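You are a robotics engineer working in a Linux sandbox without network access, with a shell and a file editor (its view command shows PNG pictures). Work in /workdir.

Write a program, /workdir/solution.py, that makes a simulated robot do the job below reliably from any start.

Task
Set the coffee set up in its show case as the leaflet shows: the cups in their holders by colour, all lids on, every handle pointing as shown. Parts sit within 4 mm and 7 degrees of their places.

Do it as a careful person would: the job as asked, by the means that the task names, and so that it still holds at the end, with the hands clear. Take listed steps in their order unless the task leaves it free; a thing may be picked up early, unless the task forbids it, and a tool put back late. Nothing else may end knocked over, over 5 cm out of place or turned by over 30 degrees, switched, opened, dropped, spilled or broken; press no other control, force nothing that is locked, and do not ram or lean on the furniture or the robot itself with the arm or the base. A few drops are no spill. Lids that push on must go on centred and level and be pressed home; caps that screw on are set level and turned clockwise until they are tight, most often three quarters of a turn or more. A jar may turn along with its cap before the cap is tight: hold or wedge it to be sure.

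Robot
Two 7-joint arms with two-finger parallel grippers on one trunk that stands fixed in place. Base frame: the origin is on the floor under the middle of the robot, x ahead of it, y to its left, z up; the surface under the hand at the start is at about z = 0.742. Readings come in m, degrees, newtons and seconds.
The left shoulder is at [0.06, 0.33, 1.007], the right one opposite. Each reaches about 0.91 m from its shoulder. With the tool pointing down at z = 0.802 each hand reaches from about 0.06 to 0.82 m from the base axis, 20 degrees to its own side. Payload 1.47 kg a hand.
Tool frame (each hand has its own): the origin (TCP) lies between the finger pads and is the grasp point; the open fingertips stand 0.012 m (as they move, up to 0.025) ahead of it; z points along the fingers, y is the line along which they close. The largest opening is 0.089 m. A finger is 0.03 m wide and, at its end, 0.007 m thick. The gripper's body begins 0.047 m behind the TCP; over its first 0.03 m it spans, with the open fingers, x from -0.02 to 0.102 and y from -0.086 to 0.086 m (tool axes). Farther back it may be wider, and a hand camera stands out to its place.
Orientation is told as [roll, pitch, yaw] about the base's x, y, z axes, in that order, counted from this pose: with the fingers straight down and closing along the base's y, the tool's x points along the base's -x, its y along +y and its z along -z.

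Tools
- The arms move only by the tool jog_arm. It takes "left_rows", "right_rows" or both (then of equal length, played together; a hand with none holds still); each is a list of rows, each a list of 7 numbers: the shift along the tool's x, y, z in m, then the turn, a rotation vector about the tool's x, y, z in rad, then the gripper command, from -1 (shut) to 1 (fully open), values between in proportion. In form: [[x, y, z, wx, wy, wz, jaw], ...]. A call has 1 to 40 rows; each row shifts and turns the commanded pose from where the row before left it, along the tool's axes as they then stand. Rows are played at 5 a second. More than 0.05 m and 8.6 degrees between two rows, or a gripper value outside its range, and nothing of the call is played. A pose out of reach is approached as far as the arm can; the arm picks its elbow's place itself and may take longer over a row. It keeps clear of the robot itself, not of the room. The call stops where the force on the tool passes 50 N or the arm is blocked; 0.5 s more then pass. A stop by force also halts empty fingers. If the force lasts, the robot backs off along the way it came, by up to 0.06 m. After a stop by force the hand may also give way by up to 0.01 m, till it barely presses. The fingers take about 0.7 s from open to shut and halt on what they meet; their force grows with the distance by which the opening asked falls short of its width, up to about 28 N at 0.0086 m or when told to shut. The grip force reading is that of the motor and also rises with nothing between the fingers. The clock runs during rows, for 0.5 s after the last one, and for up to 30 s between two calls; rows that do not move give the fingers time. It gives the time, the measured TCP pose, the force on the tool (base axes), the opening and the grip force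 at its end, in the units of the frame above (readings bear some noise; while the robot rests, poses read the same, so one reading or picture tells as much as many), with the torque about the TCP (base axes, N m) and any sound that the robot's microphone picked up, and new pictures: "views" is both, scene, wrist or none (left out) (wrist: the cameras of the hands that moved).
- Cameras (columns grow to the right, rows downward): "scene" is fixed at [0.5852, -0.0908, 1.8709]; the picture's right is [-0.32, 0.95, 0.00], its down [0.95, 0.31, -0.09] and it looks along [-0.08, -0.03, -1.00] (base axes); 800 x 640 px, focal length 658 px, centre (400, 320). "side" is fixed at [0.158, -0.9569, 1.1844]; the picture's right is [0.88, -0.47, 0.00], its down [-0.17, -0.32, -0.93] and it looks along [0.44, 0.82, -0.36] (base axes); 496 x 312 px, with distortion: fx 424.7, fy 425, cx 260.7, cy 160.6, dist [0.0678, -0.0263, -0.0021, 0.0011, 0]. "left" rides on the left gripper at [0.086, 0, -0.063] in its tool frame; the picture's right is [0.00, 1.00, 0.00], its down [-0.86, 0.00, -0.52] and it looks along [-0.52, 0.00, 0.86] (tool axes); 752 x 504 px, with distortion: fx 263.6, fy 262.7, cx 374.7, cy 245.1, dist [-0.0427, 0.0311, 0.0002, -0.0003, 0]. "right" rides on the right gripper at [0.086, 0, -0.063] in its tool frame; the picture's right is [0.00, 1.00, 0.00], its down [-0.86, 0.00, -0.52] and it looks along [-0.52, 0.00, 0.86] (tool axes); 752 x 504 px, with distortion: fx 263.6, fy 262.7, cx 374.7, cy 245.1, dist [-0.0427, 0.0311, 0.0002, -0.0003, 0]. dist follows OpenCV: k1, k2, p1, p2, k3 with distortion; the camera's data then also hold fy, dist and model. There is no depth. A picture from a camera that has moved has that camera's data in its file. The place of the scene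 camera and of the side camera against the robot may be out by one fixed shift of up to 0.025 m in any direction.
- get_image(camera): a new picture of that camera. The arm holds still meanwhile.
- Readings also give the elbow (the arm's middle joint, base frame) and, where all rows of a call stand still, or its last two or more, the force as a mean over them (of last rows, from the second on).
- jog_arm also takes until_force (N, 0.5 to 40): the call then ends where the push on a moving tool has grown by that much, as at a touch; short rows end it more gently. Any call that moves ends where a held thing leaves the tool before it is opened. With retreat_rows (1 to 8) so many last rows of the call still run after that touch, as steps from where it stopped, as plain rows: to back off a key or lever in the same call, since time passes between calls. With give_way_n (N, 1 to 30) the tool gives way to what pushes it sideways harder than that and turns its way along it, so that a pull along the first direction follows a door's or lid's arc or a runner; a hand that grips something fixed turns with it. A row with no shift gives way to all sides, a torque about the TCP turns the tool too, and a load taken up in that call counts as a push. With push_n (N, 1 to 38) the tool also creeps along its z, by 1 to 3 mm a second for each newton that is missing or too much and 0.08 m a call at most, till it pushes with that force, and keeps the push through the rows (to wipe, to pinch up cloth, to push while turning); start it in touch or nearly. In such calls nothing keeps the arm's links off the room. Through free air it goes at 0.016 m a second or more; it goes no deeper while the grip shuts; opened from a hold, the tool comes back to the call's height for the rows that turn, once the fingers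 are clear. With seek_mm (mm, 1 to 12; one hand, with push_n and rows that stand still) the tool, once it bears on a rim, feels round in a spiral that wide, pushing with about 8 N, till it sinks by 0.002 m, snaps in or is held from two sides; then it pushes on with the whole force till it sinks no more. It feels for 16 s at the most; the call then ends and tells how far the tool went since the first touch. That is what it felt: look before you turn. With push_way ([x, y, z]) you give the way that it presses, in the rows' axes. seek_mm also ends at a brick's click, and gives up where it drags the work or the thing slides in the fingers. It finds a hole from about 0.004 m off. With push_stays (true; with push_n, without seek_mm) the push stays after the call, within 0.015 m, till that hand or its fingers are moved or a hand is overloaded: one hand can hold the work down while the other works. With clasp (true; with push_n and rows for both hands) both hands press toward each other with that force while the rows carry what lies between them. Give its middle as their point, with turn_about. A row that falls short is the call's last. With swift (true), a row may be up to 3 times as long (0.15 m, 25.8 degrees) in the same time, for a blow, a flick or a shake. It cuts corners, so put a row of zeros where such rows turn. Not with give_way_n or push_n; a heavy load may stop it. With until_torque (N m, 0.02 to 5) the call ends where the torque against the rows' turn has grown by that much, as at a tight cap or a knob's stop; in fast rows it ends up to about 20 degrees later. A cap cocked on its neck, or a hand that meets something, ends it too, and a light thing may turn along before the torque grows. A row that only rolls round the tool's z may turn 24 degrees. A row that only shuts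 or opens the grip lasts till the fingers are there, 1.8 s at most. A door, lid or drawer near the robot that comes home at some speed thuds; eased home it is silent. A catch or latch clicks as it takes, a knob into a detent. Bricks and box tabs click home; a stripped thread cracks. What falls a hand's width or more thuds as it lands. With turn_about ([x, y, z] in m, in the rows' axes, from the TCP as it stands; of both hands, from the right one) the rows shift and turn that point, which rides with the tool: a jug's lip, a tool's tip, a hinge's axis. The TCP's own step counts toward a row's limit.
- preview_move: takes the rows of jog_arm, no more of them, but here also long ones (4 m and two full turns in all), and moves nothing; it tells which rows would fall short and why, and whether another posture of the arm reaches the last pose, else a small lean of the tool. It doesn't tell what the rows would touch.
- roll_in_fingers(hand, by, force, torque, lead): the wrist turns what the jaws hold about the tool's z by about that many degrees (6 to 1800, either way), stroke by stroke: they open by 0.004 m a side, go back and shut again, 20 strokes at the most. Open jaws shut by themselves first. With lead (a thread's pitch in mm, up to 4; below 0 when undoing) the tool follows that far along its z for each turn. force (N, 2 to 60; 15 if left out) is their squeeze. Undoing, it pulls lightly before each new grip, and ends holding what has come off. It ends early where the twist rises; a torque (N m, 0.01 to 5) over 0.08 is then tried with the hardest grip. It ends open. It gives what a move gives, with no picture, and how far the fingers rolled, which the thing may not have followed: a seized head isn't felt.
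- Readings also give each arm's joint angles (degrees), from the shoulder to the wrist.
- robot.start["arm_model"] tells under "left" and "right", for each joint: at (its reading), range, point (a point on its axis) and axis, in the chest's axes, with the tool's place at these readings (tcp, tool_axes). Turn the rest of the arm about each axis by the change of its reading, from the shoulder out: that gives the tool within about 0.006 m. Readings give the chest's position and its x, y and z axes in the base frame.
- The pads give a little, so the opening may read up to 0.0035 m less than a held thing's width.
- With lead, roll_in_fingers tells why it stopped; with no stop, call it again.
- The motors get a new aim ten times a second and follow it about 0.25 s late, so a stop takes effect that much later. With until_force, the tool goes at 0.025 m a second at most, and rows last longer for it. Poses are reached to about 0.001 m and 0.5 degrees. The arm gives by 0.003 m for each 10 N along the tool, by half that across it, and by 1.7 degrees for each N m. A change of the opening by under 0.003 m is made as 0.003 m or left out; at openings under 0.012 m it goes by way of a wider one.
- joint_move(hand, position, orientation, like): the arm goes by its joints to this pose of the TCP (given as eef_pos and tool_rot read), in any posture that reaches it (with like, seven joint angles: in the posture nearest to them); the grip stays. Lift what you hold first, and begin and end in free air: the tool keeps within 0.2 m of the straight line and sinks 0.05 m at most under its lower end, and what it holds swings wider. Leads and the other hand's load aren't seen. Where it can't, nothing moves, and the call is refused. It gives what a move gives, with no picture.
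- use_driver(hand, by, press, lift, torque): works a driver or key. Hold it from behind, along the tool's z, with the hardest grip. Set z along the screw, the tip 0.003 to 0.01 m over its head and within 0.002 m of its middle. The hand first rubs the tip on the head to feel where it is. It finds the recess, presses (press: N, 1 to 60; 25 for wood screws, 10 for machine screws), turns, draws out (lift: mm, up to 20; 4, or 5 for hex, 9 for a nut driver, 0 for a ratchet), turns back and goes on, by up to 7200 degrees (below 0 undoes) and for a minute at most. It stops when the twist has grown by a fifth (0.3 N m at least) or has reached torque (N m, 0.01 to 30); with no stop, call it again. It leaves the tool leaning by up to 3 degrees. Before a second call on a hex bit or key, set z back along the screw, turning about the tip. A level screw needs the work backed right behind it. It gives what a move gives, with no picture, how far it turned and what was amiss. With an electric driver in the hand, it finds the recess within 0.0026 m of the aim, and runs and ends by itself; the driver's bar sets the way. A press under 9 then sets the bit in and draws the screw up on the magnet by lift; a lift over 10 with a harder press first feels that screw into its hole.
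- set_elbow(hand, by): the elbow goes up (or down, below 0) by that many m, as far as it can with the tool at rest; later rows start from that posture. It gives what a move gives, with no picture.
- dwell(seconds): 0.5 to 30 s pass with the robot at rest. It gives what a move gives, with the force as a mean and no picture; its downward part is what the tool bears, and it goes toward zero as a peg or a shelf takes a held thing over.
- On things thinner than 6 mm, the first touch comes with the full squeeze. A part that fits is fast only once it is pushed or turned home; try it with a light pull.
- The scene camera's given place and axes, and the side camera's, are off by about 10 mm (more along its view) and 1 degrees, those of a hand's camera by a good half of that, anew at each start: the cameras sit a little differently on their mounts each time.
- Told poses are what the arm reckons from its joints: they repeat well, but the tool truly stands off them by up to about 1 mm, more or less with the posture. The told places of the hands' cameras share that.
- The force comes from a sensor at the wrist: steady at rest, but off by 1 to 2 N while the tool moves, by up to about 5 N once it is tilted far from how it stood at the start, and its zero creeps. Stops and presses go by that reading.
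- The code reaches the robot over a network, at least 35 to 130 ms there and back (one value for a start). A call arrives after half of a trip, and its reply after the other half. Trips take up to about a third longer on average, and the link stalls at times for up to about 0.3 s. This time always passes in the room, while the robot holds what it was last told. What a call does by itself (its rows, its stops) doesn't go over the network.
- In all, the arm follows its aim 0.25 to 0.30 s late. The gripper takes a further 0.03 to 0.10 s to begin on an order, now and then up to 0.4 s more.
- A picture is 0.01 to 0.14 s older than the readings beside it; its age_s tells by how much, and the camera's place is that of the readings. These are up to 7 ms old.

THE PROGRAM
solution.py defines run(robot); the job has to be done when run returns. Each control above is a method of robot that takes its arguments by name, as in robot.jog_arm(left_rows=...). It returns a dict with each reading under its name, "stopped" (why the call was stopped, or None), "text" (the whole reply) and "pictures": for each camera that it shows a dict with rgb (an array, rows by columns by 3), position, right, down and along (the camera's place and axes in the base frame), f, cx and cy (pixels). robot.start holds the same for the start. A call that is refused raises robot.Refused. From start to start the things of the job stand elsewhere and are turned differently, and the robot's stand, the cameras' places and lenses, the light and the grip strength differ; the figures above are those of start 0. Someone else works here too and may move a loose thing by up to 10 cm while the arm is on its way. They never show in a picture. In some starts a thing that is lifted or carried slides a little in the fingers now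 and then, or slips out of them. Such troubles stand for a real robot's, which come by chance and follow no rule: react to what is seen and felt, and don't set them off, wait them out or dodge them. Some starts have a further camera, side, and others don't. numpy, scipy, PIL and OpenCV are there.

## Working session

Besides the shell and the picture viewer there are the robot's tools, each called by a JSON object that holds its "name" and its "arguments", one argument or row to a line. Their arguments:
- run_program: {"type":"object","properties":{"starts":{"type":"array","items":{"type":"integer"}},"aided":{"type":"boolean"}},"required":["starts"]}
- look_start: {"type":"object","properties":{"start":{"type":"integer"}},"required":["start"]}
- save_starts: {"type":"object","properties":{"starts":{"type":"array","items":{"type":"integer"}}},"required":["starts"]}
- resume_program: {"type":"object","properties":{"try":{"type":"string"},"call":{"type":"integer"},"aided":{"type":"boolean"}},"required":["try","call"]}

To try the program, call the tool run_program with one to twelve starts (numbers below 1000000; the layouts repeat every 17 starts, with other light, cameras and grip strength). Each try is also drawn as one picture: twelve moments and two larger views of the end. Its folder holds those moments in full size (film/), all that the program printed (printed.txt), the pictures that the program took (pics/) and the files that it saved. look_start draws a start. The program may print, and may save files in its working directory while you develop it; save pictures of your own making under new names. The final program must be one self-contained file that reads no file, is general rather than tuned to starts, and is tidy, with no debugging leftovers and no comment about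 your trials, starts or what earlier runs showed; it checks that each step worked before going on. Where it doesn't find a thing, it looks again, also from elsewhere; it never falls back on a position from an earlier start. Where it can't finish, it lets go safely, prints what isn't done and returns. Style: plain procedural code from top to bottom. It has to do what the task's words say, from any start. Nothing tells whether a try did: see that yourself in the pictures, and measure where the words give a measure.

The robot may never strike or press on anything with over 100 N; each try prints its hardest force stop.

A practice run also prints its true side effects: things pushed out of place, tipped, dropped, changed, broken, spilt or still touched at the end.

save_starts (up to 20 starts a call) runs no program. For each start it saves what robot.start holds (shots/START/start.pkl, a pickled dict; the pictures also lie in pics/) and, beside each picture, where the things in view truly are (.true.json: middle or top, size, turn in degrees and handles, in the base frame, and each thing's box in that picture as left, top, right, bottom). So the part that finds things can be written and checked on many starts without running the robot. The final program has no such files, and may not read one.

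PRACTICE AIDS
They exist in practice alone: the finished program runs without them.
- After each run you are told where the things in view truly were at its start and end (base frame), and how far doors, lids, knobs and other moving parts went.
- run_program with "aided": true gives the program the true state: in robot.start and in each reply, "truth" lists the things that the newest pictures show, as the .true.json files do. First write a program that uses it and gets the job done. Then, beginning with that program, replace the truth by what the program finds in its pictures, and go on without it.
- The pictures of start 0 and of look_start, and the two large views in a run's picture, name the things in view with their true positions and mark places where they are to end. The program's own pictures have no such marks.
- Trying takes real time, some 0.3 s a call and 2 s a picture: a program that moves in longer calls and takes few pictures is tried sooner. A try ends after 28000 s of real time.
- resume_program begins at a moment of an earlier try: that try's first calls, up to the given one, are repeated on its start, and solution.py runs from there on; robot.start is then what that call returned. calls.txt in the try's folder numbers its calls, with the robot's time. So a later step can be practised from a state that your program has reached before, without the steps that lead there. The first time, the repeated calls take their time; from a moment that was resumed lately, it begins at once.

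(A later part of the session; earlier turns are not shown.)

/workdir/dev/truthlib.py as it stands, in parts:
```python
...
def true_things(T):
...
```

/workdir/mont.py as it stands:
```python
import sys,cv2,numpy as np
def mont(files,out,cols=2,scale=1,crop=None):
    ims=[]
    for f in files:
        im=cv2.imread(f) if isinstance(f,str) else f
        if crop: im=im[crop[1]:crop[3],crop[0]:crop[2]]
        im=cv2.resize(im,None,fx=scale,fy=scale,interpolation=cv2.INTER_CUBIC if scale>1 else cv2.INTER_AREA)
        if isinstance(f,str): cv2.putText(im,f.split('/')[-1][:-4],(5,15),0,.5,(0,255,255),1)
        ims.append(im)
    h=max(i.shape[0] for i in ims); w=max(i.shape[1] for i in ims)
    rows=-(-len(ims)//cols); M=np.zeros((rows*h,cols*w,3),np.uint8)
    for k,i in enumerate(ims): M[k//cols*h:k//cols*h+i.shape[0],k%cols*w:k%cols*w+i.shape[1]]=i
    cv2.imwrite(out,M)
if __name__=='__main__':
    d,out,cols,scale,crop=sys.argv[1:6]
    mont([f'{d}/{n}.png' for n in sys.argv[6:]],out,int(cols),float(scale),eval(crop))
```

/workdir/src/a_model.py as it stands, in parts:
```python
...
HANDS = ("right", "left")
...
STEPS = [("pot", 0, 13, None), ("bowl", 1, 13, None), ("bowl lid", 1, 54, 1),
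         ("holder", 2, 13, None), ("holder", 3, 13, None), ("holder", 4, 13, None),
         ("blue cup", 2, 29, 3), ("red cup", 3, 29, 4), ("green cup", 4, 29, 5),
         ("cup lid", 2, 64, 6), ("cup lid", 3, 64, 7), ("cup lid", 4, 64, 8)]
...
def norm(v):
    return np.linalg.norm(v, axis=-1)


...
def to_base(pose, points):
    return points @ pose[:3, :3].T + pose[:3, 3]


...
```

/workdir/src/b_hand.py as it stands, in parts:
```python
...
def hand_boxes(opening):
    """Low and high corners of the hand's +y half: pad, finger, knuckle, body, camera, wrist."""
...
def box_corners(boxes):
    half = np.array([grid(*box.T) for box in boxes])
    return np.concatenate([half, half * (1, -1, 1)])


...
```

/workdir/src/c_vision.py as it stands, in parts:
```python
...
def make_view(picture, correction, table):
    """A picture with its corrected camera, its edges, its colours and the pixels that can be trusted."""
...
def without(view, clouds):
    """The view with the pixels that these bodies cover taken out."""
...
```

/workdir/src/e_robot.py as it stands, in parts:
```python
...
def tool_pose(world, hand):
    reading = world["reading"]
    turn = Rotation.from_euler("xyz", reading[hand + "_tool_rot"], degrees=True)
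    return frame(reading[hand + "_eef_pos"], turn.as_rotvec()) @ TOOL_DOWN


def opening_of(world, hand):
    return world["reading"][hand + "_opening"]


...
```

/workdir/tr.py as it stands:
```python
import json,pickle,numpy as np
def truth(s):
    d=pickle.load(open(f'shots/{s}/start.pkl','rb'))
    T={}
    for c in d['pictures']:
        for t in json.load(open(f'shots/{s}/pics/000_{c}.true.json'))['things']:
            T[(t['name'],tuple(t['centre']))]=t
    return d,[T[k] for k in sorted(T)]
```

```bash
cd /workdir && cat src/f_job.py dev/hooks.py dev/truthlib.py dev/common.py
```

```text
# ---------------------------------------------------------------- keeping track of things
def cells_around(world, place, radius):
    steps = np.arange(-radius, radius + MM, 0.03)
    return grid(place[0] + steps, place[1] + steps, [world["table"]])


def survey(robot, world):
    """Parks the arms and finds the case, the leaflet and the loose parts in the scene camera."""
    for hand in HANDS:
        park(robot, world, hand)
    view = look(robot, world, "scene")
    case = follow_case(view, world["case"])
    if norm((case - world["case"])[:3, 3]) > 5 * MM or norm(turn_between(case, world["case"])) > 0.04:
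        for thing in world["placed"].values():
            thing["pose"] = case @ np.linalg.inv(world["case"]) @ thing["pose"]
        world["case"] = case
    leaflet = find_leaflet(view, world["case"])
    if leaflet is not None:
        world["leaflet"] = leaflet
    view = without(view, [leaflet_cloud(world)] + [cloud_of(thing) for thing in world["placed"].values()])
    cells = grid(np.arange(0.21, 1, 0.03), np.arange(-0.87, 0.6, 0.03), [world["table"]])
    world["loose"] = detect(view, world["case"], cells)


def look_around(robot, world, hand, kind, place):
    """Updates the parts near a place from a hand's camera; gives the nearest one of that kind, or None."""
    view = look(robot, world, hand)
    view = without(view, [cloud_of(thing) for thing in world["placed"].values()])
    seen = detect(view, world["case"], cells_around(world, place, 0.12))
    kept = [thing for thing in world["loose"] if norm((thing["pose"][:3, 3] - place)[:2]) > 0.02
            and not any(overlap(thing, other) for other in seen)]
    world["loose"] = seen + kept
    return min((thing for thing in seen if thing["kind"] == kind), default=None,
               key=lambda thing: norm(thing["pose"][:3, 3] - place))


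def refit(world, views, thing, freedom):
    """Fits a known part to close views; True if they show it there."""
    views = [unhidden(world, view, thing["pose"], thing) for view in views]
    pose = fit(views, thing["kind"], thing["pose"], freedom, (8, 5, 3, 2, 2))
    score = max(likeness(view, thing["kind"], pose)[0] for view in views)
    if score > SURE:
        thing.update(pose=pose, score=score)
    return score > SURE


def place_of(world, step):
    """Where a step's part belongs: in its well, or on the part that carries it."""
    _, well, height, base = STEPS[step]
    place = world["case"] @ frame((*WELLS[well, :2], height * MM))
    if base is not None:
        place[:2, 3] = to_base(world["placed"][base]["pose"], (height - STEPS[base][2]) * MM * UP)[:2]
    return place


def is_home(world, thing, step):
    place = place_of(world, step)
    off = (thing["pose"] - place)[:3, 3]
    turned = SHAPES[thing["kind"]]["wire"] and abs(wrap(yaw_of(thing["pose"]) - yaw_of(place))) > np.radians(5)
    return norm(off[:2]) < 3.5 * MM and abs(off[2]) < 3.5 * MM and tilt_of(thing["pose"]) < 5.5 and not turned


# ---------------------------------------------------------------- handling a part
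def holds(world, hand, kind):
    return -0.25 < opening_of(world, hand) / SHAPES[kind]["grip"][1] - 1 < 0.3


def let_go(robot, world, hand):
    """Opens the fingers a little and draws them up out of the way."""
    set_jaw(robot, world, hand, opening_of(world, hand) + 0.7 * SPREAD)
    glide(robot, world, hand, [within_reach(hand, nudged(world["aim"][hand], 0.05 * UP))], step=0.015)


def take(robot, world, thing, goal):
    """Looks at a part from close by and grips it; gives the part as it was found and the plan, or None."""
    kind, shape = thing["kind"], SHAPES[thing["kind"]]
    plan = plan_move(world, thing, goal)
    if plan is None or not travel(robot, world, plan["hand"], thing["pose"] @ plan["grasp"]):
        return None
    thing = look_around(robot, world, plan["hand"], kind, thing["pose"][:3, 3])
    plan = thing and plan_move(world, thing, goal, plan["hand"])
    if not plan:
        return None
    hand, grasp = plan["hand"], plan["grasp"]
    if not travel(robot, world, hand, thing["pose"] @ grasp):
        return None
    world["jaw"][hand] = FULL_OPENING
    if not glide(robot, world, hand, [within_reach(hand, nudged(thing["pose"] @ grasp, up * UP)) for up in (0.09, 0.045)]):
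        return None
    if not refit(world, [look(robot, world, hand)], thing, (3, 3, 0, 0, 0, 3)):
        return None
    world["jaw"][hand] = shape["grip"][1] + SPREAD
    tool = thing["pose"] @ grasp
    if not (glide(robot, world, hand, [nudged(tool, 0.03 * UP)], step=0.01)
            and glide(robot, world, hand, [tool], step=0.005, until_force=5)):
        return None
    set_jaw(robot, world, hand, 0)
    if not holds(world, hand, kind):
        let_go(robot, world, hand)
        return None
    return thing, plan


def carry(robot, world, hand, thing, end):
    """Lifts the held part over what lies on its way and takes it to just above the tool pose end."""
    start, shoulder = world["aim"][hand], SHOULDERS[hand]
    rolls = [posture(hand, pose)[0][[0, 6]] @ (1, -1) for pose in (start, end)]
    rough = np.radians(rolls[1] - rolls[0]) * (1 if hand == "right" else -1)
    heading = [np.arctan2(pose[1, 1], pose[0, 1]) for pose in (start, end)]
    spin = rough + wrap(heading[1] - heading[0] - rough)
    rest = turn_between(nudged(start, 0, spin * UP), end)
    shift = (end - start)[:3, 3] * (1, 1, 0)
    count = int(max(norm(shift) / 0.03, np.degrees(abs(spin) + norm(rest)) / 7.5)) + 2
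    path = [nudged(start, share * shift, share * spin * UP) @ frame(turn=share * rest)
            for share in np.linspace(0, 1, count)]
    body = np.vstack([to_local(start, cloud_of(thing)), hand_cloud(opening_of(world, hand))])
    points = np.array([to_base(pose, body) for pose in path])
    lift = (widened(height_map(world, thing), 0.02)[map_index(points)] - points[..., 2]).max() + 0.02
    lift = max(lift, 0.03, end[2, 3] - start[2, 3] + 0.03)
    return glide(robot, world, hand, [within_reach(hand, nudged(pose, lift * UP)) for pose in path], step=0.035)


def lower(robot, world, hand, tool, entry):
    """Sets the held part down till it bears; gives how far above the tool pose that was."""
    if glide(robot, world, hand, [nudged(tool, (entry + 5 * MM) * UP)], step=0.02):
        glide(robot, world, hand, [nudged(tool, -4 * MM * UP)], step=2.5 * MM, until_force=4)
    return tool_pose(world, hand)[2, 3] - tool[2, 3]


def put(robot, world, thing, plan, step):
    """Carries the held part to the plan's goal and sets it down there; True if it was still held then."""
    hand, kind, base = plan["hand"], thing["kind"], STEPS[step][3]
    tool = tool_pose(world, hand)
    grip = np.linalg.inv(tool) @ thing["pose"]
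    grip[1, 3] -= to_base(grip, SHAPES[kind]["grip"][0] * UP)[1]
    goal = plan["goal"]
    carry(robot, world, hand, thing, goal @ np.linalg.inv(grip))
    thing["pose"] = tool_pose(world, hand) @ grip
    if not holds(world, hand, kind):
        return False
    view = look(robot, world, hand)
    thing["pose"] = tool_pose(world, hand) @ grip
    entry = 0
    if plan["final"]:
        if base is None:
            world["case"] = fit([without(view, map(cloud_of, all_things(world)))], "case", world["case"], (1, 1, 0, 0, 0, 0.3))
            entry = VELVET - WELL_FLOOR
        else:
            refit(world, [view], world["placed"][base], (2, 2, 0, 0, 0, 1))
            entry = (STEPS[base][2] - STEPS[step][2]) * MM + SHAPES[STEPS[base][0]]["height"]
        goal = nudged(goal, (place_of(world, step) - goal)[:3, 3])
    lower(robot, world, hand, goal @ np.linalg.inv(grip), entry)
    held = holds(world, hand, kind)
    thing["pose"] = tool_pose(world, hand) @ grip
    let_go(robot, world, hand)
    return held


def do_step(robot, world, step):
    """Brings one part to its place, looking anew after whatever goes wrong; True once it is seen there."""
    kind = STEPS[step][0]
    for _ in range(6):
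        survey(robot, world)
        thing = min((t for t in world["loose"] if t["kind"] == kind), default=None, key=lambda t: -t["score"])
        taken = thing and take(robot, world, thing, place_of(world, step))
        if not taken:
            continue
        thing, plan = taken
        put(robot, world, thing, plan, step)
        set_jaw(robot, world, plan["hand"], FULL_OPENING)
        if plan["final"] and refit(world, [look(robot, world, plan["hand"])], thing, (2, 2, 1, 2, 2, 3)):
            is_home(world, thing, step)
            world["placed"][step] = thing
            return True
    return False


def run(robot):
    world = dict(reading=robot.start, table=0.742, case=None, leaflet=None, placed={}, loose=[],
                 jaw={hand: FULL_OPENING for hand in HANDS}, correction={name: np.eye(4) for name in (*HANDS, "scene")})
    world["aim"] = {hand: tool_pose(world, hand) for hand in HANDS}
    if any(calibrate(robot, world) for _ in range(3)):
        for step, (_, _, _, base) in enumerate(STEPS):
            if base is None or base in world["placed"]:
                do_step(robot, world, step)
    for hand in HANDS:
        park(robot, world, hand)
    missing = [STEPS[step][0] for step in range(len(STEPS)) if step not in world["placed"]]
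    print("Not in place: " + ", ".join(missing) if missing else "The coffee set is in its case.")


# ======== development hooks
import pickle, time, inspect
np.set_printoptions(precision=1, suppress=True, linewidth=200)
DEV = dict(log=[], truth=[], t0=time.time())
def _err(kind, pose, T=None):
    c = [t for t in true_things(T or DEV['truth']) if t['kind'] == kind]
    if not c: return 'notruth'
    t = min(c, key=lambda t: norm((t['pose'] - pose)[:3, 3]))
    y = np.degrees(wrap(yaw_of(pose) - yaw_of(t['pose']))) if kind in ('pot', 'holder', 'case') else 0
    h = 0 if kind == 'case' else SHAPES[kind]['height'] / 2
    return 'err%s y%.1f tilt %.1f/%s' % ((to_base(pose, h * UP) - to_base(t['pose'], h * UP)) * 1e3, y, tilt_of(pose), t['tilt'])
class _Proxy:
    def __init__(s, r): s.r = r; s.start = r.start; s.Refused = r.Refused; s.n = 0
    def __getattr__(s, name):
        def call(**kw):
            s.n += 1; DEV['n'] = s.n
            try: out = getattr(s.r, name)(**kw)
            except s.Refused as e:
                print('   REFUSED', name, e); raise
            if out.get('truth'):
                for t in true_things(out['truth']):
                    if t['tilt'] > 10: DEV.setdefault('tipped', set()).add(t['kind'])
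                DEV['truth'] = out['truth']
            if out.get('stopped') and 'changed by as much' not in out['stopped']: print('   STOP #%d' % s.n, name, out['stopped'])
            for k in out:
                if 'sound' in k or 'hear' in k: print('   SOUND #%d' % s.n, k, out[k])
            if name == 'get_image':
                p = out['pictures'][kw['camera']]; w = DEV['world']
                DEV['log'].append(dict(n=s.n, cam=kw['camera'], by=[f.function for f in inspect.stack(0)[1:8] if f.function not in ('inner', 'look')][0], step=DEV.get('step'),
                    pic={k: v for k, v in p.items() if k != 'rgb'}, png=cv2.imencode('.png', p['rgb'])[1], truth=out.get('truth'),
                    world=pickle.loads(pickle.dumps({k: ({a: b for a, b in v.items() if a != 'pictures'} if k == 'reading' else v) for k, v in w.items()}))))
            return out
        return call
def _hook(name, after=None, before=None):
    f = globals()[name]
    def inner(*a, **k):
        if before: before(*a, **k)
        out = f(*a, **k)
        if after: after(out, *a, **k)
        return out
    globals()[name] = inner
def _plan(p, w, t, g, *a, **k):
    if p is None: return print('  plan None', t['kind'], t['pose'][:3, 3] * 1e3)
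    qa, qb = (posture(p['hand'], x @ p['grasp']) for x in (t['pose'], p['goal']))
    print('  plan', t['kind'], t['pose'][:2, 3] * 1e3, 's%.2f' % t['score'], _err(t['kind'], t['pose']), p['hand'], 'cost %.1f' % p['cost'], 'final' if p['final'] else 'RELAY %s' % (p['goal'][:2, 3] * 1e3),
          'lean %.0f' % np.degrees(np.arcsin(p['grasp'][2, 0])), 'j7 %.0f>%.0f' % (qa[0][6], qb[0][6]), 'slack %.0f %.0f' % (qa[1] * 1e3, qb[1] * 1e3))
def _glide(ok, r, w, h, poses, step=0, **k):
    if len(poses):
        e = (tool_pose(w, h) - poses[-1])[:3, 3] * 1e3
        if ok: DEV.setdefault('ge', []).append(e)
        elif not k or norm(e) > 8: print('   glide fail #%d' % DEV['n'], e, k, w['reading'][h + '_joint angles'], w['reading']['stopped'] and w['reading']['stopped'][:70])
def _step(r, w, s, *a):
    DEV['step'] = s; print('STEP', s, STEPS[s][0], '#%d' % DEV['n'], 't', w['reading']['t'], 'real %.0f' % (time.time() - DEV['t0']))
def _survey(o, r, w):
    T = [t for t in true_things(DEV['truth']) if t['kind'] in SHAPES and not over_case(w['case'], t['pose'][:3, 3])]
    ok = lambda a, b: a['kind'] == b['kind'] and norm((a['pose'] - b['pose'])[:3, 3]) < .015
    if DEV['truth']:
        extra = [(a['kind'], round(float(a['score']), 2), a['pose'][:2, 3] * 1e3) for a in w['loose'] if not any(ok(a, b) for b in T)]
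        miss = [(a['kind'], a['tilt'], a['pose'][:2, 3] * 1e3) for a in T if not any(ok(a, b) for b in w['loose'])]
        if extra or miss: print('  survey extra', extra, 'missed', miss)
    old = DEV.get('old'); DEV['old'] = [dict(t) for t in w['loose']]
    if old:
        new = [(a['kind'], a['pose'][:2, 3] * 1e3) for a in w['loose'] if a['score'] > .5 and not any(ok(a, b) for b in old)]
        if new: print('  survey new', new)
_hook('calibrate', before=lambda r, w: DEV.update(world=w))
_hook('calibrate_hand', lambda c, r, w, h: print('cal', h, c is not None and _err('case', c, r.start.get('truth')), w['correction'][h][:3, 3] * 1e3))
_hook('plan_move', _plan); _hook('glide', _glide); _hook('do_step', before=_step); _hook('survey', _survey)
_hook('refit', lambda ok, w, v, t, f: print('  refit', inspect.stack(0)[2].function, t['kind'], ok, 's%.2f' % t['score'], _err(t['kind'], t['pose'])))
_hook('lower', lambda o, r, w, h, tool, *a: print('  lower #%d %.1f' % (DEV['n'], o * 1e3), (tool_pose(w, h) - tool)[:2, 3] * 1e3, 'F', w['reading'][h + '_force'], 'open', opening_of(w, h)))
_hook('take', lambda o, r, w, *a: print('  take #%d' % DEV['n'], o and opening_of(w, o[1]['hand'])))
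_hook('is_home', lambda o, w, t, s: print('  home', o, (t['pose'] - place_of(w, s))[:3, 3] * 1e3, 'tilt %.1f' % tilt_of(t['pose'])))
_run = run
def run(robot):
    try: _run(_Proxy(robot))
    finally:
        pickle.dump(DEV['log'], open('log.pkl', 'wb'))
    print('glide sd', np.std(DEV['ge'], 0), 'real %.0f' % (time.time() - DEV['t0']))
    T = true_things(robot.get_image(camera='scene').get('truth'))
    if T:
        case = [t for t in T if t['kind'] == 'case'][0]['pose']
        for kind, well, height, _ in STEPS: print('END', kind, _err(kind, case @ frame((*WELLS[well, :2], height * MM)), robot.get_image(camera='scene')['truth'] if 0 else DEV.setdefault('fin', None) or DEV.__setitem__('fin', robot.dwell(seconds=.5)['truth']) or DEV['fin']))
NAMES={'blue china cup':'blue cup','copper cup holder':'holder','copper cup lid':'cup lid','green china cup':'green cup','long-handled coffee pot':'pot','red china cup':'red cup','tinned bowl lid':'bowl lid','tinned sweet bowl':'bowl','velvet-lined show case':'case','coffee set leaflet':'leaflet'}
def true_things(T):
    out=[]
    for t in T or []:
        k=NAMES.get(t['name'])
        if not k: continue
        y=np.radians(t['yaw']); off={'holder':.0103,'pot':.0436}.get(k,0)
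        z=(t['foot_top_z'][0]+t['foot_top_z'][1]-t['size'][2]+t['centre'][2]-t['size'][2]/2)/3
        out.append(dict(kind=k,pose=upright((t['centre'][0]-off*np.cos(y),t['centre'][1]-off*np.sin(y),z),y),tilt=t['tilt'],score=1.0,centre=np.array(t['centre'])))
    return out
import sys,glob,pickle,json,time
sys.path.insert(0,'/workdir')
from mont import mont
from tr import truth
for f in sorted(glob.glob('/workdir/src/[a-y]_*.py')): exec(compile(open(f).read(),f,'exec'))
np.set_printoptions(precision=2,suppress=True,linewidth=170)
exec(open('/workdir/dev/truthlib.py').read())
def draw(im,view,kind,pose,col=(0,255,0),k=1,o=(0,0)):
    for q in (outline(view,kind,pose)[1]-o+.5)*k-.5: cv2.circle(im,tuple(np.round(q).astype(int)),0 if k<2 else 1,col,-1)
def crop(rgb,view,kind,poses,size=300,text=''):
    px=outline(view,kind,poses[0])[1]; c=(px.min(0)+px.max(0))/2; r=max(np.ptp(px,axis=0))*.65; k=size/2/r; o=c-r
    im=cv2.warpAffine(rgb[...,::-1],np.array([[k,0,(.5-o[0])*k-.5],[0,k,(.5-o[1])*k-.5]]),(size,size),flags=cv2.INTER_CUBIC)
    for p,col in zip(poses,[(0,255,0),(255,0,255),(255,255,0)]): draw(im,view,kind,p,col,k,o)
    cv2.putText(im,text,(2,12),0,.4,(0,255,255),1)
    return im
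```

{"name": "run_program", "arguments": {
  "starts": [0],
  "aided": true
}}

```text
start 0: the program crashed; ended at 541 s after 323 calls; force stops 0; side effects: none; picture: runs/005_start0/film.png
truly, at the start (base frame, m): copper cup holder middle [0.426, -0.118, 0.764], turned 124.0 degrees; blue china cup middle [0.756, -0.317, 0.762], turned -77.0 degrees; copper cup lid middle [0.515, -0.452, 0.762], turned 152.0 degrees; copper cup holder middle [0.64, 0.117, 0.764], turned -97.0 degrees; red china cup middle [0.489, -0.242, 0.762], turned -170.0 degrees; copper cup lid middle [0.612, -0.465, 0.762], turned -72.0 degrees; copper cup holder middle [0.787, 0.127, 0.764], turned -63.0 degrees; green china cup middle [0.616, -0.36, 0.762], turned 116.0 degrees; copper cup lid middle [0.747, -0.524, 0.762], turned 138.0 degrees; tinned sweet bowl middle [0.519, 0.16, 0.765], turned 39.0 degrees; tinned bowl lid middle [0.624, -0.573, 0.762], turned 17.0 degrees; long-handled coffee pot middle [0.661, 0.329, 0.787], turned 170.0 degrees; velvet-lined show case middle [0.667, -0.113, 0.754], turned -88.0 degrees
truly, at the end (base frame, m): copper cup holder middle [0.622, -0.025, 0.776], turned -88.0 degrees; blue china cup middle [0.622, -0.014, 0.788], turned -45.0 degrees; copper cup lid middle [0.515, -0.452, 0.762], turned 152.0 degrees; copper cup holder middle [0.626, -0.116, 0.776], turned -82.0 degrees; red china cup middle [0.625, -0.106, 0.788], turned -152.0 degrees; copper cup lid middle [0.622, -0.013, 0.822], turned -25.0 degrees; copper cup holder middle [0.629, -0.206, 0.776], turned -89.0 degrees; green china cup middle [0.616, -0.36, 0.762], turned 116.0 degrees; copper cup lid middle [0.624, -0.106, 0.822], turned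 173.0 degrees; tinned sweet bowl middle [0.704, -0.026, 0.777], turned 9.0 degrees; tinned bowl lid middle [0.705, -0.025, 0.818], turned 74.0 degrees; long-handled coffee pot middle [0.525, -0.068, 0.787], turned -104.0 degrees
, -24.7]))]
  plan None green cup [ 613.9 -361.4  741.7]
  take #275 None
  survey extra [('holder', 0.81, array([536.8, -25.4])), ('bowl', 0.35, array([353.3, 514.5])), ('bowl', 0.35, array([ 229.9, -371.6]))] missed [('pot', 0, array([535.5, -25.7]))]
  survey new [('holder', array([536.8, -25.4]))]
  plan None green cup [ 613.8 -361.4  741.7]
  take #276 None
STEP 9 cup lid #276 t 451.4 real 342
  survey extra [('bowl', 0.37, array([353.2, 514.6])), ('bowl', 0.37, array([555.9, -79.5])), ('bowl', 0.36, array([ 229.9, -371.6]))] missed []
  survey new [('pot', array([534.3, -24.8]))]
  plan cup lid [ 609.6 -465.1] s0.81 err[-2.4 -0.1 -0.3] y0.0 tilt 0.0/0 right cost 0.0 final lean 0 j7 -29>-32 slack 158 72
  plan cup lid [ 611.3 -465.4] s0.80 err[-0.7 -0.4 -0.3] y0.0 tilt 0.0/0 right cost -1.0 final lean 0 j7 -29>-32 slack 156 72
  refit take cup lid True s0.73 err[-1.   0.1 -0.3] y0.0 tilt 0.0/0
  take #287 0.0124
  refit put blue cup True s0.58 err[0.1 1.2 0.8] y0.0 tilt 1.4/0
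  lower #292 -4.0 [ 0.2 -0.1] F [-0.3, 0.2, 0.7] open 0.0124
  refit do_step cup lid True s0.73 err[-0.2  0.1  0.5] y0.0 tilt 2.1/0
  home True [ 0.5  0.6 -3.1] tilt 2.1
STEP 10 cup lid #297 t 502.3 real 366
  survey extra [('holder', 0.82, array([536.9, -25.4])), ('bowl', 0.38, array([555.8, -79.3])), ('bowl', 0.35, array([ 229.9, -371.5]))] missed [('pot', 0, array([535.5, -25.7]))]
  survey new [('holder', array([536.9, -25.4]))]
  plan cup lid [ 744.8 -525.1] s0.82 err[-2.2 -1.1 -0.3] y0.0 tilt 0.0/0 right cost 0.2 final lean 6 j7 -1>5 slack 38 135
  plan cup lid [ 747.  -524.2] s0.82 err[-0.  -0.2 -0.3] y0.0 tilt 0.0/0 right cost -0.8 final lean 6 j7 -1>5 slack 36 135
  refit take cup lid True s0.81 err[-0.1  0.1 -0.3] y0.0 tilt 0.0/0
  take #310 0.0124
  refit put red cup True s0.76 err[1.7 1.2 1.1] y0.0 tilt 2.0/0
  lower #315 1.6 [2.5 0.8] F [-0.5, 0.6, 1.1] open 0.0124
  refit do_step cup lid True s0.70 err[3.7 0.9 6.2] y0.0 tilt 1.3/0
  home True [0.9 0.4 2.5] tilt 1.3
Not in place: pot, green cup, cup lid
glide sd [0.3 0.4 0.5] real 392
Traceback (most recent call last):
  File "solution.py", line 1142, in run
    case = [t for t in T if t['kind'] == 'case'][0]['pose']
           ~~~~~~~~~~~~~~~~~~~~~~~~~~~~~~~~~~~~~^^^
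IndexError: list index out of range
```

```bash
cd /workdir && cat runs/005_start0/printed.txt | cut -c1-220 | grep -v "survey extra\|survey new" | head -170
```

```text
cal left err[ 0.2 -1.3 -0.4] y-0.1 tilt 0.0/0 [ 0.8 -4.   6.9]
cal right err[-0.2 -0.4 -0.1] y-0.3 tilt 0.0/0 [-0.4 -2.   4.6]
STEP 0 pot #36 t 55.1 real 32
  plan pot [706.8 320.8] s0.91 err[ 2.9 -0.7  0.2] y-0.8 tilt 0.0/0 left cost 3.4 RELAY [490.   46.6] lean 0 j7 -40>95 slack 76 208
  plan pot [703.9 322.1] s0.85 err[-0.1  0.6  0.2] y-0.5 tilt 0.0/0 left cost 2.4 RELAY [490.   46.6] lean 0 j7 -10>125 slack 79 208
  refit take pot True s0.82 err[-1.3  0.1  0.2] y-1.2 tilt 0.0/0
  take #47 0.0515
  lower #52 -0.3 [0.3 0.3] F [0.4, 0.2, -0.1] open 0.0515
  plan pot [490.5  50.5] s0.85 err[0.  0.9 0.2] y-0.2 tilt 0.0/0 right cost 0.1 final lean 0 j7 115>91 slack 148 44
  plan pot [490.1  50.6] s0.86 err[-0.4  1.   0.2] y-0.1 tilt 0.0/0 right cost -0.9 final lean 0 j7 100>76 slack 148 44
  refit take pot True s0.79 err[-0.8  1.4  0.2] y0.5 tilt 0.0/0
  take #68 0.0521
   STOP #69 jog_arm stopped in row 6 (right hand): the held thing left the tool; the commanded pose is now the measured one
   glide fail #69 [-138.8  113.7    0.6] {} [33.6, 31.4, -2.0, 93.3, 1.2, 55.3, 89.2] stopped in row 6 (right hand): the held thing left the tool; the comma
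  refit do_step pot False s0.79 err[ 70.3 -57.2  45.5] y14.1 tilt 0.1/0
  plan pot [498.   44.5] s0.85 err[-0.1  0.9  0.2] y0.1 tilt 0.0/0 right cost 0.1 final lean 0 j7 112>76 slack 147 44
  plan pot [497.4  44.8] s0.84 err[-0.6  1.1  0.2] y0.0 tilt 0.0/0 right cost -0.9 final lean 0 j7 -67>-104 slack 147 44
  refit take pot False s0.84 err[-38.1  70.5   0.2] y2.0 tilt 0.0/0
  take #82 None
STEP 1 bowl #87 t 143.5 real 106
  plan bowl [519.6 163. ] s0.73 err[ 0.6  3.  -0.3] y0.0 tilt 0.0/0 right cost 0.2 final lean 6 j7 2>9 slack 76 38
  plan bowl [517.7 160.5] s0.73 err[-1.3  0.5 -0.3] y0.0 tilt 0.0/0 right cost -0.8 final lean 6 j7 2>9 slack 79 38
  refit take bowl True s0.64 err[-1.3  0.5 -0.3] y0.0 tilt 0.0/0
  take #98 0.0583
   glide fail #103 [-0.2  0.3 11.9] {'until_force': 4} [28.9, 55.2, -6.0, 61.7, 4.8, 57.4, 6.7] stopped in row 5 (right hand): the force on the tool changed by as muc
  lower #103 7.9 [-0.2  0.3] F [0.0, -0.2, -0.7] open 0.0583
  refit do_step bowl True s0.84 err[1.3 0.7 1.6] y0.0 tilt 0.4/0
  home True [0.9 1.6 0.9] tilt 0.4
STEP 2 bowl lid #108 t 185.9 real 129
  plan bowl lid [ 620.7 -574.2] s0.77 err[-3.3 -1.2 -0.3] y0.0 tilt 0.0/0 right cost 0.2 final lean 6 j7 -10>-7 slack 138 32
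  plan bowl lid [ 623.5 -570.9] s0.70 err[-0.5  2.1 -0.3] y0.0 tilt 0.0/0 right cost -0.8 final lean 6 j7 -9>-7 slack 137 32
  refit take bowl lid True s0.72 err[-0.6  0.2 -0.3] y0.0 tilt 0.0/0
  take #121 0.0124
   STOP #122 jog_arm stopped in row 4 (right hand): the held thing left the tool; the commanded pose is now the measured one
   glide fail #122 [ -81.9 -545.1   -2.5] {} [-22.7, 28.5, -0.8, 96.0, 1.6, 49.7, -9.4] stopped in row 4 (right hand): the held thing left the tool; the comma
  refit do_step bowl lid False s0.72 err[-16.5   6.5  81.2] y0.0 tilt 0.0/0
  plan bowl lid [ 635.9 -577.9] s0.74 err[-4.1 -0.9 -0.3] y0.0 tilt 0.0/0 right cost 0.2 final lean 6 j7 -9>-7 slack 123 32
  plan bowl lid [ 637.3 -574.7] s0.67 err[-2.7  2.3 -0.3] y0.0 tilt 0.0/0 right cost -0.8 final lean 6 j7 -9>-7 slack 123 32
  refit take bowl lid True s0.57 err[-2.8  2.5 -0.3] y0.0 tilt 0.0/0
  take #138 0.0124
  refit put bowl True s0.68 err[1.  0.9 1.6] y0.0 tilt 0.4/0
   glide fail #143 [ 0.8 -0.3  8.1] {'until_force': 4} [18.0, 53.6, 13.0, 59.0, -11.0, 62.4, -1.6] stopped in row 5 (right hand): the force on the tool changed by as muc
  lower #143 4.1 [ 0.8 -0.3] F [-0.2, 0.1, 0.8] open 0.0121
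  refit do_step bowl lid True s0.88 err[0.8 0.2 1.1] y0.0 tilt 5.2/8
  home False [2.4 1.2 3.5] tilt 5.2
STEP 3 holder #148 t 246.6 real 170
  plan holder [536.9 -25.5] s0.81 err[105.1 101.   -0.3] y125.8 tilt 0.0/0 left cost 0.0 final lean 0 j7 -29>-12 slack 129 65
  plan holder [ 432.2 -126.3] s0.80 err[ 0.4  0.2 -0.3] y2.2 tilt 0.0/0 left cost -0.7 final lean 0 j7 -48>78 slack 135 65
  refit take holder True s0.76 err[ 0.5 -1.2 -0.3] y-0.1 tilt 0.0/0
  take #161 0.0521
  lower #166 -0.8 [ 0.4 -0.1] F [0.5, 0.3, 0.6] open 0.0521
  refit do_step holder True s0.80 err[-0.1 -0.2 -1.4] y-2.0 tilt 1.4/0
  home True [ 0.4  0.5 -2.1] tilt 1.4
STEP 4 holder #171 t 286.8 real 202
  plan holder [643.  127.1] s0.79 err[ 1.8 -0.2 -0.3] y-2.0 tilt 0.0/0 left cost 0.7 final lean 6 j7 -56>-22 slack 123 35
  plan holder [642.3 126.5] s0.82 err[ 1.  -0.8 -0.3] y-1.5 tilt 0.0/0 left cost -0.3 final lean 6 j7 -55>-22 slack 124 35
  refit take holder True s0.80 err[ 1.  -0.5 -0.3] y-1.1 tilt 0.0/0
  take #184 0.0539
  lower #189 -0.2 [ 0.7 -0.8] F [0.3, 0.7, 0.6] open 0.0536
  refit do_step holder True s0.74 err[ 0.8  0.2 -2.2] y-6.6 tilt 0.9/0
  home True [ 1.  -0.5 -2.9] tilt 0.9
STEP 5 holder #194 t 322.7 real 228
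  plan holder [537.  -25.4] s0.81 err[-84.6 -10.7 -12.3] y-22.4 tilt 0.0/0 right cost 0.4 final lean 0 j7 113>71 slack 158 140
  take #200 None
  plan holder [783.3 134.6] s0.78 err[ 1.  -1.6 -0.3] y-0.5 tilt 0.0/0 left cost 1.2 final lean 18 j7 -26>-20 slack 45 23
  plan holder [780.6 137.7] s0.75 err[-1.7  1.5 -0.3] y0.5 tilt 0.0/0 left cost 0.2 final lean 18 j7 -25>-20 slack 49 23
  refit take holder True s0.61 err[-1.1  0.5 -0.3] y0.5 tilt 0.0/0
  take #212 0.0539
   glide fail #217 [ 0.2  0.4 13.1] {'until_force': 4} [37.7, 62.3, 7.8, 53.1, -2.0, 47.5, -16.7] stopped in row 5 (left hand): the force on the tool changed by as much
  lower #217 9.1 [0.2 0.4] F [0.0, 0.6, 0.2] open 0.0539
  refit do_step holder True s0.53 err[-1.   2.1  9.7] y1.3 tilt 5.5/0
  home False [-1.1  4.3  9.1] tilt 5.5
STEP 6 blue cup #222 t 372.0 real 262
  plan blue cup [ 754.9 -318.8] s0.86 err[-1.1 -1.8 -0.3] y0.0 tilt 0.0/0 right cost 0.0 final lean 0 j7 -29>-33 slack 29 77
  plan blue cup [ 756.  -316.8] s0.86 err[-0.   0.2 -0.3] y0.0 tilt 0.0/0 right cost -1.0 final lean 0 j7 -29>-33 slack 28 77
  refit take blue cup True s0.84 err[-0.4  0.5 -0.3] y0.0 tilt 0.0/0
  take #235 0.044
  refit put holder True s0.88 err[-0.1  0.4 -1.4] y-2.0 tilt 1.4/0
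  lower #240 -3.1 [0.1 0.4] F [0.2, 0.4, 2.1] open 0.044
  refit do_step blue cup True s0.68 err[-0.   1.1  0.8] y0.0 tilt 1.4/0
  home True [ 0.6  1.7 -1.9] tilt 1.4
STEP 7 red cup #245 t 410.0 real 287
  plan red cup [ 488.2 -242. ] s0.93 err[-0.8  0.  -0.3] y0.0 tilt 0.0/0 right cost 0.0 final lean 0 j7 -33>-40 slack 286 113
  plan red cup [ 488.9 -242.2] s0.92 err[-0.1 -0.2 -0.3] y0.0 tilt 0.0/0 right cost -1.0 final lean 0 j7 -18>-25 slack 285 113
  refit take red cup True s0.91 err[ 0.7  0.1 -0.3] y0.0 tilt 0.0/0
  take #258 0.0443
  refit put holder True s0.80 err[ 0.1  0.3 -2.2] y-6.5 tilt 0.9/0
  lower #263 -2.9 [ 0.4 -0.2] F [-0.5, 0.3, 2.1] open 0.0443
  refit do_step red cup True s0.75 err[0.6 1.2 1.1] y0.0 tilt 2.0/0
  home True [ 1.2  1.3 -1.6] tilt 2.0
STEP 8 green cup #268 t 447.0 real 312
  plan None green cup [ 613.8 -361.4  741.7]
  take #271 None
  plan None green cup [ 613.9 -361.4  741.7]
  take #272 None
  plan None green cup [ 613.8 -361.4  741.7]
  take #273 None
  plan None green cup [ 613.8 -361.4  741.7]
  take #274 None
  plan None green cup [ 613.9 -361.4  741.7]
  take #275 None
  plan None green cup [ 613.8 -361.4  741.7]
  take #276 None
STEP 9 cup lid #276 t 451.4 real 342
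  plan cup lid [ 609.6 -465.1] s0.81 err[-2.4 -0.1 -0.3] y0.0 tilt 0.0/0 right cost 0.0 final lean 0 j7 -29>-32 slack 158 72
  plan cup lid [ 611.3 -465.4] s0.80 err[-0.7 -0.4 -0.3] y0.0 tilt 0.0/0 right cost -1.0 final lean 0 j7 -29>-32 slack 156 72
  refit take cup lid True s0.73 err[-1.   0.1 -0.3] y0.0 tilt 0.0/0
  take #287 0.0124
  refit put blue cup True s0.58 err[0.1 1.2 0.8] y0.0 tilt 1.4/0
  lower #292 -4.0 [ 0.2 -0.1] F [-0.3, 0.2, 0.7] open 0.0124
  refit do_step cup lid True s0.73 err[-0.2  0.1  0.5] y0.0 tilt 2.1/0
  home True [ 0.5  0.6 -3.1] tilt 2.1
STEP 10 cup lid #297 t 502.3 real 366
  plan cup lid [ 744.8 -525.1] s0.82 err[-2.2 -1.1 -0.3] y0.0 tilt 0.0/0 right cost 0.2 final lean 6 j7 -1>5 slack 38 135
  plan cup lid [ 747.  -524.2] s0.82 err[-0.  -0.2 -0.3] y0.0 tilt 0.0/0 right cost -0.8 final lean 6 j7 -1>5 slack 36 135
  refit take cup lid True s0.81 err[-0.1  0.1 -0.3] y0.0 tilt 0.0/0
  take #310 0.0124
  refit put red cup True s0.76 err[1.7 1.2 1.1] y0.0 tilt 2.0/0
  lower #315 1.6 [2.5 0.8] F [-0.5, 0.6, 1.1] open 0.0124
  refit do_step cup lid True s0.70 err[3.7 0.9 6.2] y0.0 tilt 1.3/0
  home True [0.9 0.4 2.5] tilt 1.3
Not in place: pot, green cup, cup lid
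glide sd [0.3 0.4 0.5] real 392
Traceback (most recent call last):
  File "solution.py", line 1142, in run
    case = [t for t in T if t['kind'] == 'case'][0]['pose']
           ~~~~~~~~~~~~~~~~~~~~~~~~~~~~~~~~~~~~~^^^
IndexError: list index out of range
```

View /workdir/runs/005_start0/film.png

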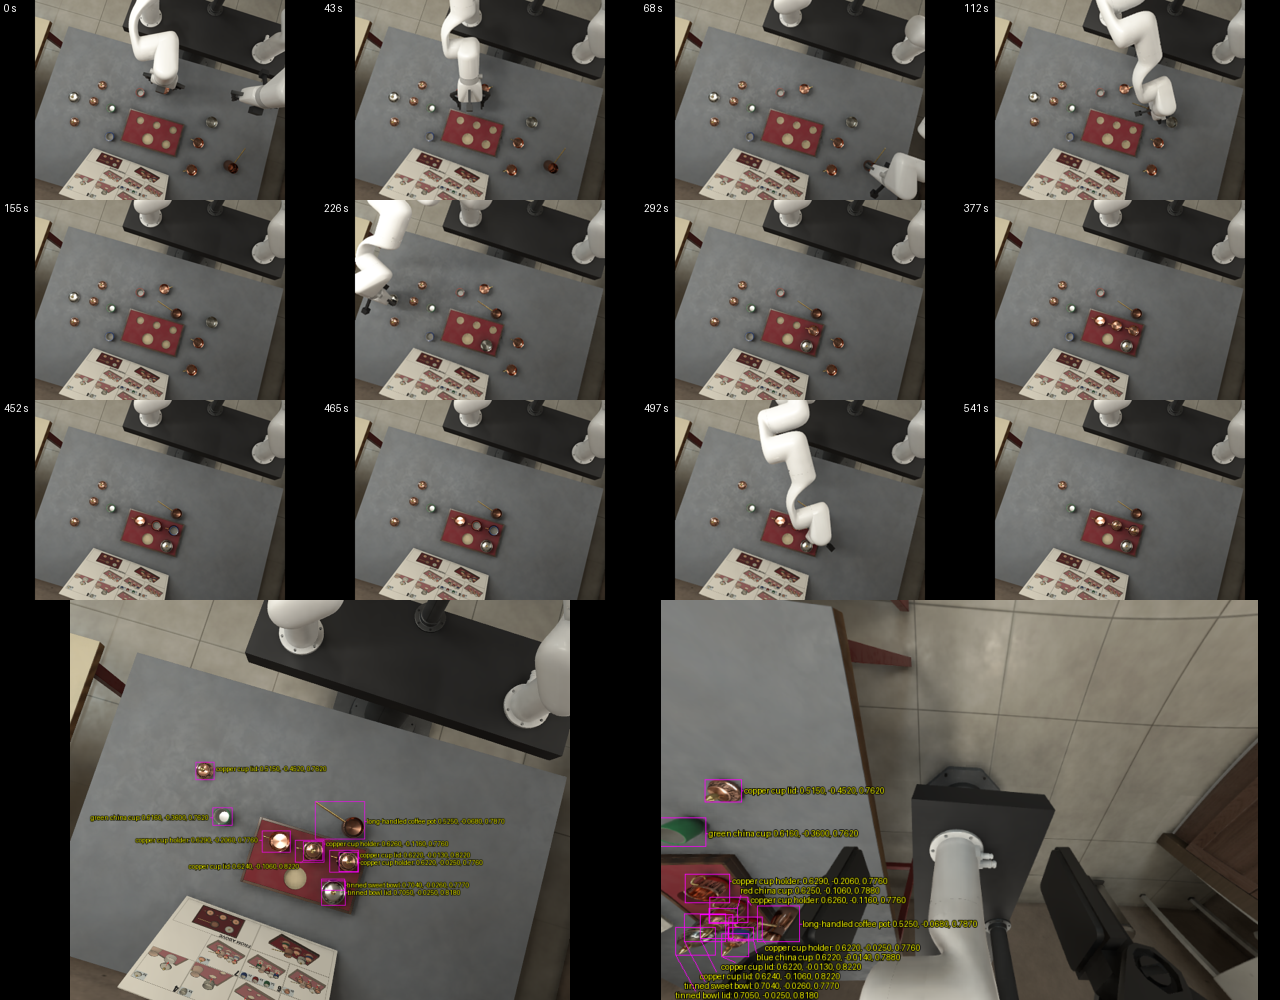

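```bash
cd /workdir && cat mont.py && cat > dev/logs.py <<'EOF'
exec(open('/workdir/dev/common.py').read())
def load(run):
    d=glob.glob('/workdir/runs/%s*'%run)[0]
    return pickle.load(open(d+'/log.pkl','rb'))
def rgb_of(e): return cv2.imdecode(e['png'],1)
def view_of(e,corr=None):
    w=e['world']; cam=e['cam']
    v=make_view(dict(e['pic'],rgb=rgb_of(e)),(corr or w['correction'])[cam],w['table'])
    if cam in HANDS:
        v=without(v,to_base(tool_pose(w,cam),box_corners(hand_boxes(opening_of(w,cam))[:3])))
    return v
def near(e,kind,p):
    c=[t for t in true_things(e['truth']) if t['kind']==kind]
    return min(c,key=lambda t:norm(t['pose'][:3,3]-p)) if c else None
EOF
cat > dev/s1.py <<'EOF'
exec(open('/workdir/dev/logs.py').read())
L=load('005')
ims=[]
for e in L:
    if e['by'] in('put','do_step'):
        im=rgb_of(e)[40:440,175:575,::-1].copy()
        cv2.putText(im,'%d %s %s'%(e['n'],e['by'],STEPS[e['step']][0]),(2,14),0,.5,(0,255,255),1)
        ims.append(im)
print(len(ims))
ims=ims[3:]
ims=[im for i,im in enumerate(ims) if i not in (2,3)]
ims+= [ims[0]*0]*(-len(ims)%4)
cv2.imwrite('v/a.png',np.vstack([np.hstack(ims[i:i+4]) for i in (0,4,12)]))
e=L[-1]
for t in e['truth']: print(t)
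print(e['world']['reading'])
EOF
python3 dev/s1.py | cut -c1-900
```

```text
import sys,cv2,numpy as np
def mont(files,out,cols=2,scale=1,crop=None):
    ims=[]
    for f in files:
        im=cv2.imread(f) if isinstance(f,str) else f
        if crop: im=im[crop[1]:crop[3],crop[0]:crop[2]]
        im=cv2.resize(im,None,fx=scale,fy=scale,interpolation=cv2.INTER_CUBIC if scale>1 else cv2.INTER_AREA)
        if isinstance(f,str): cv2.putText(im,f.split('/')[-1][:-4],(5,15),0,.5,(0,255,255),1)
        ims.append(im)
    h=max(i.shape[0] for i in ims); w=max(i.shape[1] for i in ims)
    rows=-(-len(ims)//cols); M=np.zeros((rows*h,cols*w,3),np.uint8)
    for k,i in enumerate(ims): M[k//cols*h:k//cols*h+i.shape[0],k%cols*w:k%cols*w+i.shape[1]]=i
    cv2.imwrite(out,M)
if __name__=='__main__':
    d,out,cols,scale,crop=sys.argv[1:6]
    mont([f'{d}/{n}.png' for n in sys.argv[6:]],out,int(cols),float(scale),eval(crop))
21
{'name': 'copper cup holder', 'centre': [0.622, -0.025, 0.776], 'size': [0.075, 0.054, 0.044], 'yaw': -88.0, 'tilt': 0, 'foot_top_z': [0.754, 0.798]}
{'name': 'blue china cup', 'centre': [0.622, -0.014, 0.788], 'size': [0.045, 0.045, 0.04], 'yaw': -45.0, 'tilt': 0, 'foot_top_z': [0.768, 0.808]}
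{'name': 'copper cup lid', 'centre': [0.515, -0.452, 0.762], 'size': [0.048, 0.048, 0.04], 'yaw': 152.0, 'tilt': 0, 'foot_top_z': [0.742, 0.782]}
{'name': 'copper cup holder', 'centre': [0.626, -0.116, 0.776], 'size': [0.075, 0.054, 0.044], 'yaw': -82.0, 'tilt': 0, 'foot_top_z': [0.754, 0.798]}
{'name': 'red china cup', 'centre': [0.625, -0.106, 0.788], 'size': [0.045, 0.045, 0.04], 'yaw': -152.0, 'tilt': 0, 'foot_top_z': [0.768, 0.808]}
{'name': 'copper cup lid', 'centre': [0.622, -0.013, 0.822], 'size': [0.048, 0.048, 0.04], 'yaw': -25.0, 'tilt': 0, 'foot_top_z': [0.802, 0.842]}
{'name': 'copper cup holder', 'centre': [0.629, -0.206, 0.776], 'size': [0.075, 0.054, 0.044], 'yaw': -89.0, 'tilt': 0, 'foot_top_z': [0.754, 0.798]}
{'name': 'green china cup', 'centre': [0.616, -0.36, 0.762], 'size': [0.045, 0.045, 0.04], 'yaw': 116.0, 'tilt': 0, 'foot_top_z': [0.742, 0.782]}
{'name': 'copper cup lid', 'centre': [0.624, -0.106, 0.822], 'size': [0.048, 0.048, 0.04], 'yaw': 173.0, 'tilt': 0, 'foot_top_z': [0.802, 0.842]}
{'name': 'tinned sweet bowl', 'centre': [0.704, -0.026, 0.777], 'size': [0.059, 0.059, 0.046], 'yaw': 9.0, 'tilt': 0, 'foot_top_z': [0.754, 0.8]}
{'name': 'tinned bowl lid', 'centre': [0.705, -0.025, 0.818], 'size': [0.059, 0.059, 0.04], 'yaw': 74.0, 'tilt': 8, 'foot_top_z': [0.792, 0.844]}
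{'name': 'long-handled coffee pot', 'centre': [0.525, -0.068, 0.787], 'size': [0.145, 0.058, 0.091], 'yaw': -104.0, 'tilt': 0, 'foot_top_z': [0.742, 0.832]}
{'name': 'velvet-lined show case', 'centre': [0.667, -0.113, 0.754], 'size': [0.3, 0.176, 0.025], 'yaw': -88.0, 'tilt': 0, 'foot_top_z': [0.742, 0.767]}
{'name': 'coffee set leaflet', 'centre': [0.943, -0.174, 0.875], 'size': [0.42, 0.193, 0.265], 'yaw': -91.0, 'tilt': 0, 'foot_top_z': [0.742, 1.007]}
{'stopped': None, 'text': 't: 536.5\nleft_eef_pos: [0.1783, 0.5836, 1.037]\nleft_tool_rot: [-0.1, -0.1, -115.1]\nleft_force: [0.3, 0.2, 0.1]\nleft_mean force: [0.36, 0.17, 0.09]\nleft_torque: [-0.03, 0.04, -0.01]\nleft_opening: 0.0887\nleft_grasp_force: 0.3\nleft_joint angles: [-66.2, -39.6, 0.9, 139.4, 0.5, 80.3, -0.7]\nleft_elbow: [0.0019, 0.1959, 1.2661]\nright_eef_pos: [0.6283, -0.1046, 0.9059]\nright_tool_rot: [0.1, 6.2, -163.1]\nright_force: [-0.4, 0.6, 0.5]\nright_mean force: [-0.37, 0.59, 0.49]\nright_torque: [-0.06, -0.07, 0.0]\nright_opening: 0.0887\nright_grasp_force: 0.0\nright_joint angles: [11.9, 26.1, 11.9, 94.5, -7.4, 53.9, 9.5]\nright_elbow: [0.2289, -0.283, 1.2469]\nchest position: [-0.0, -0.0001, 1.0071]\nchest axes: [[1.0, 0.0, 0.0], [0.0, 1.0, 0.0], [0.0, 0.0, 1.0]]', 't': 536.5, 'left_eef_pos': [0.1783, 0.5836, 1.037], 'left_tool_rot': [-0.1, -0.1, -115.1], 'left_fo
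```

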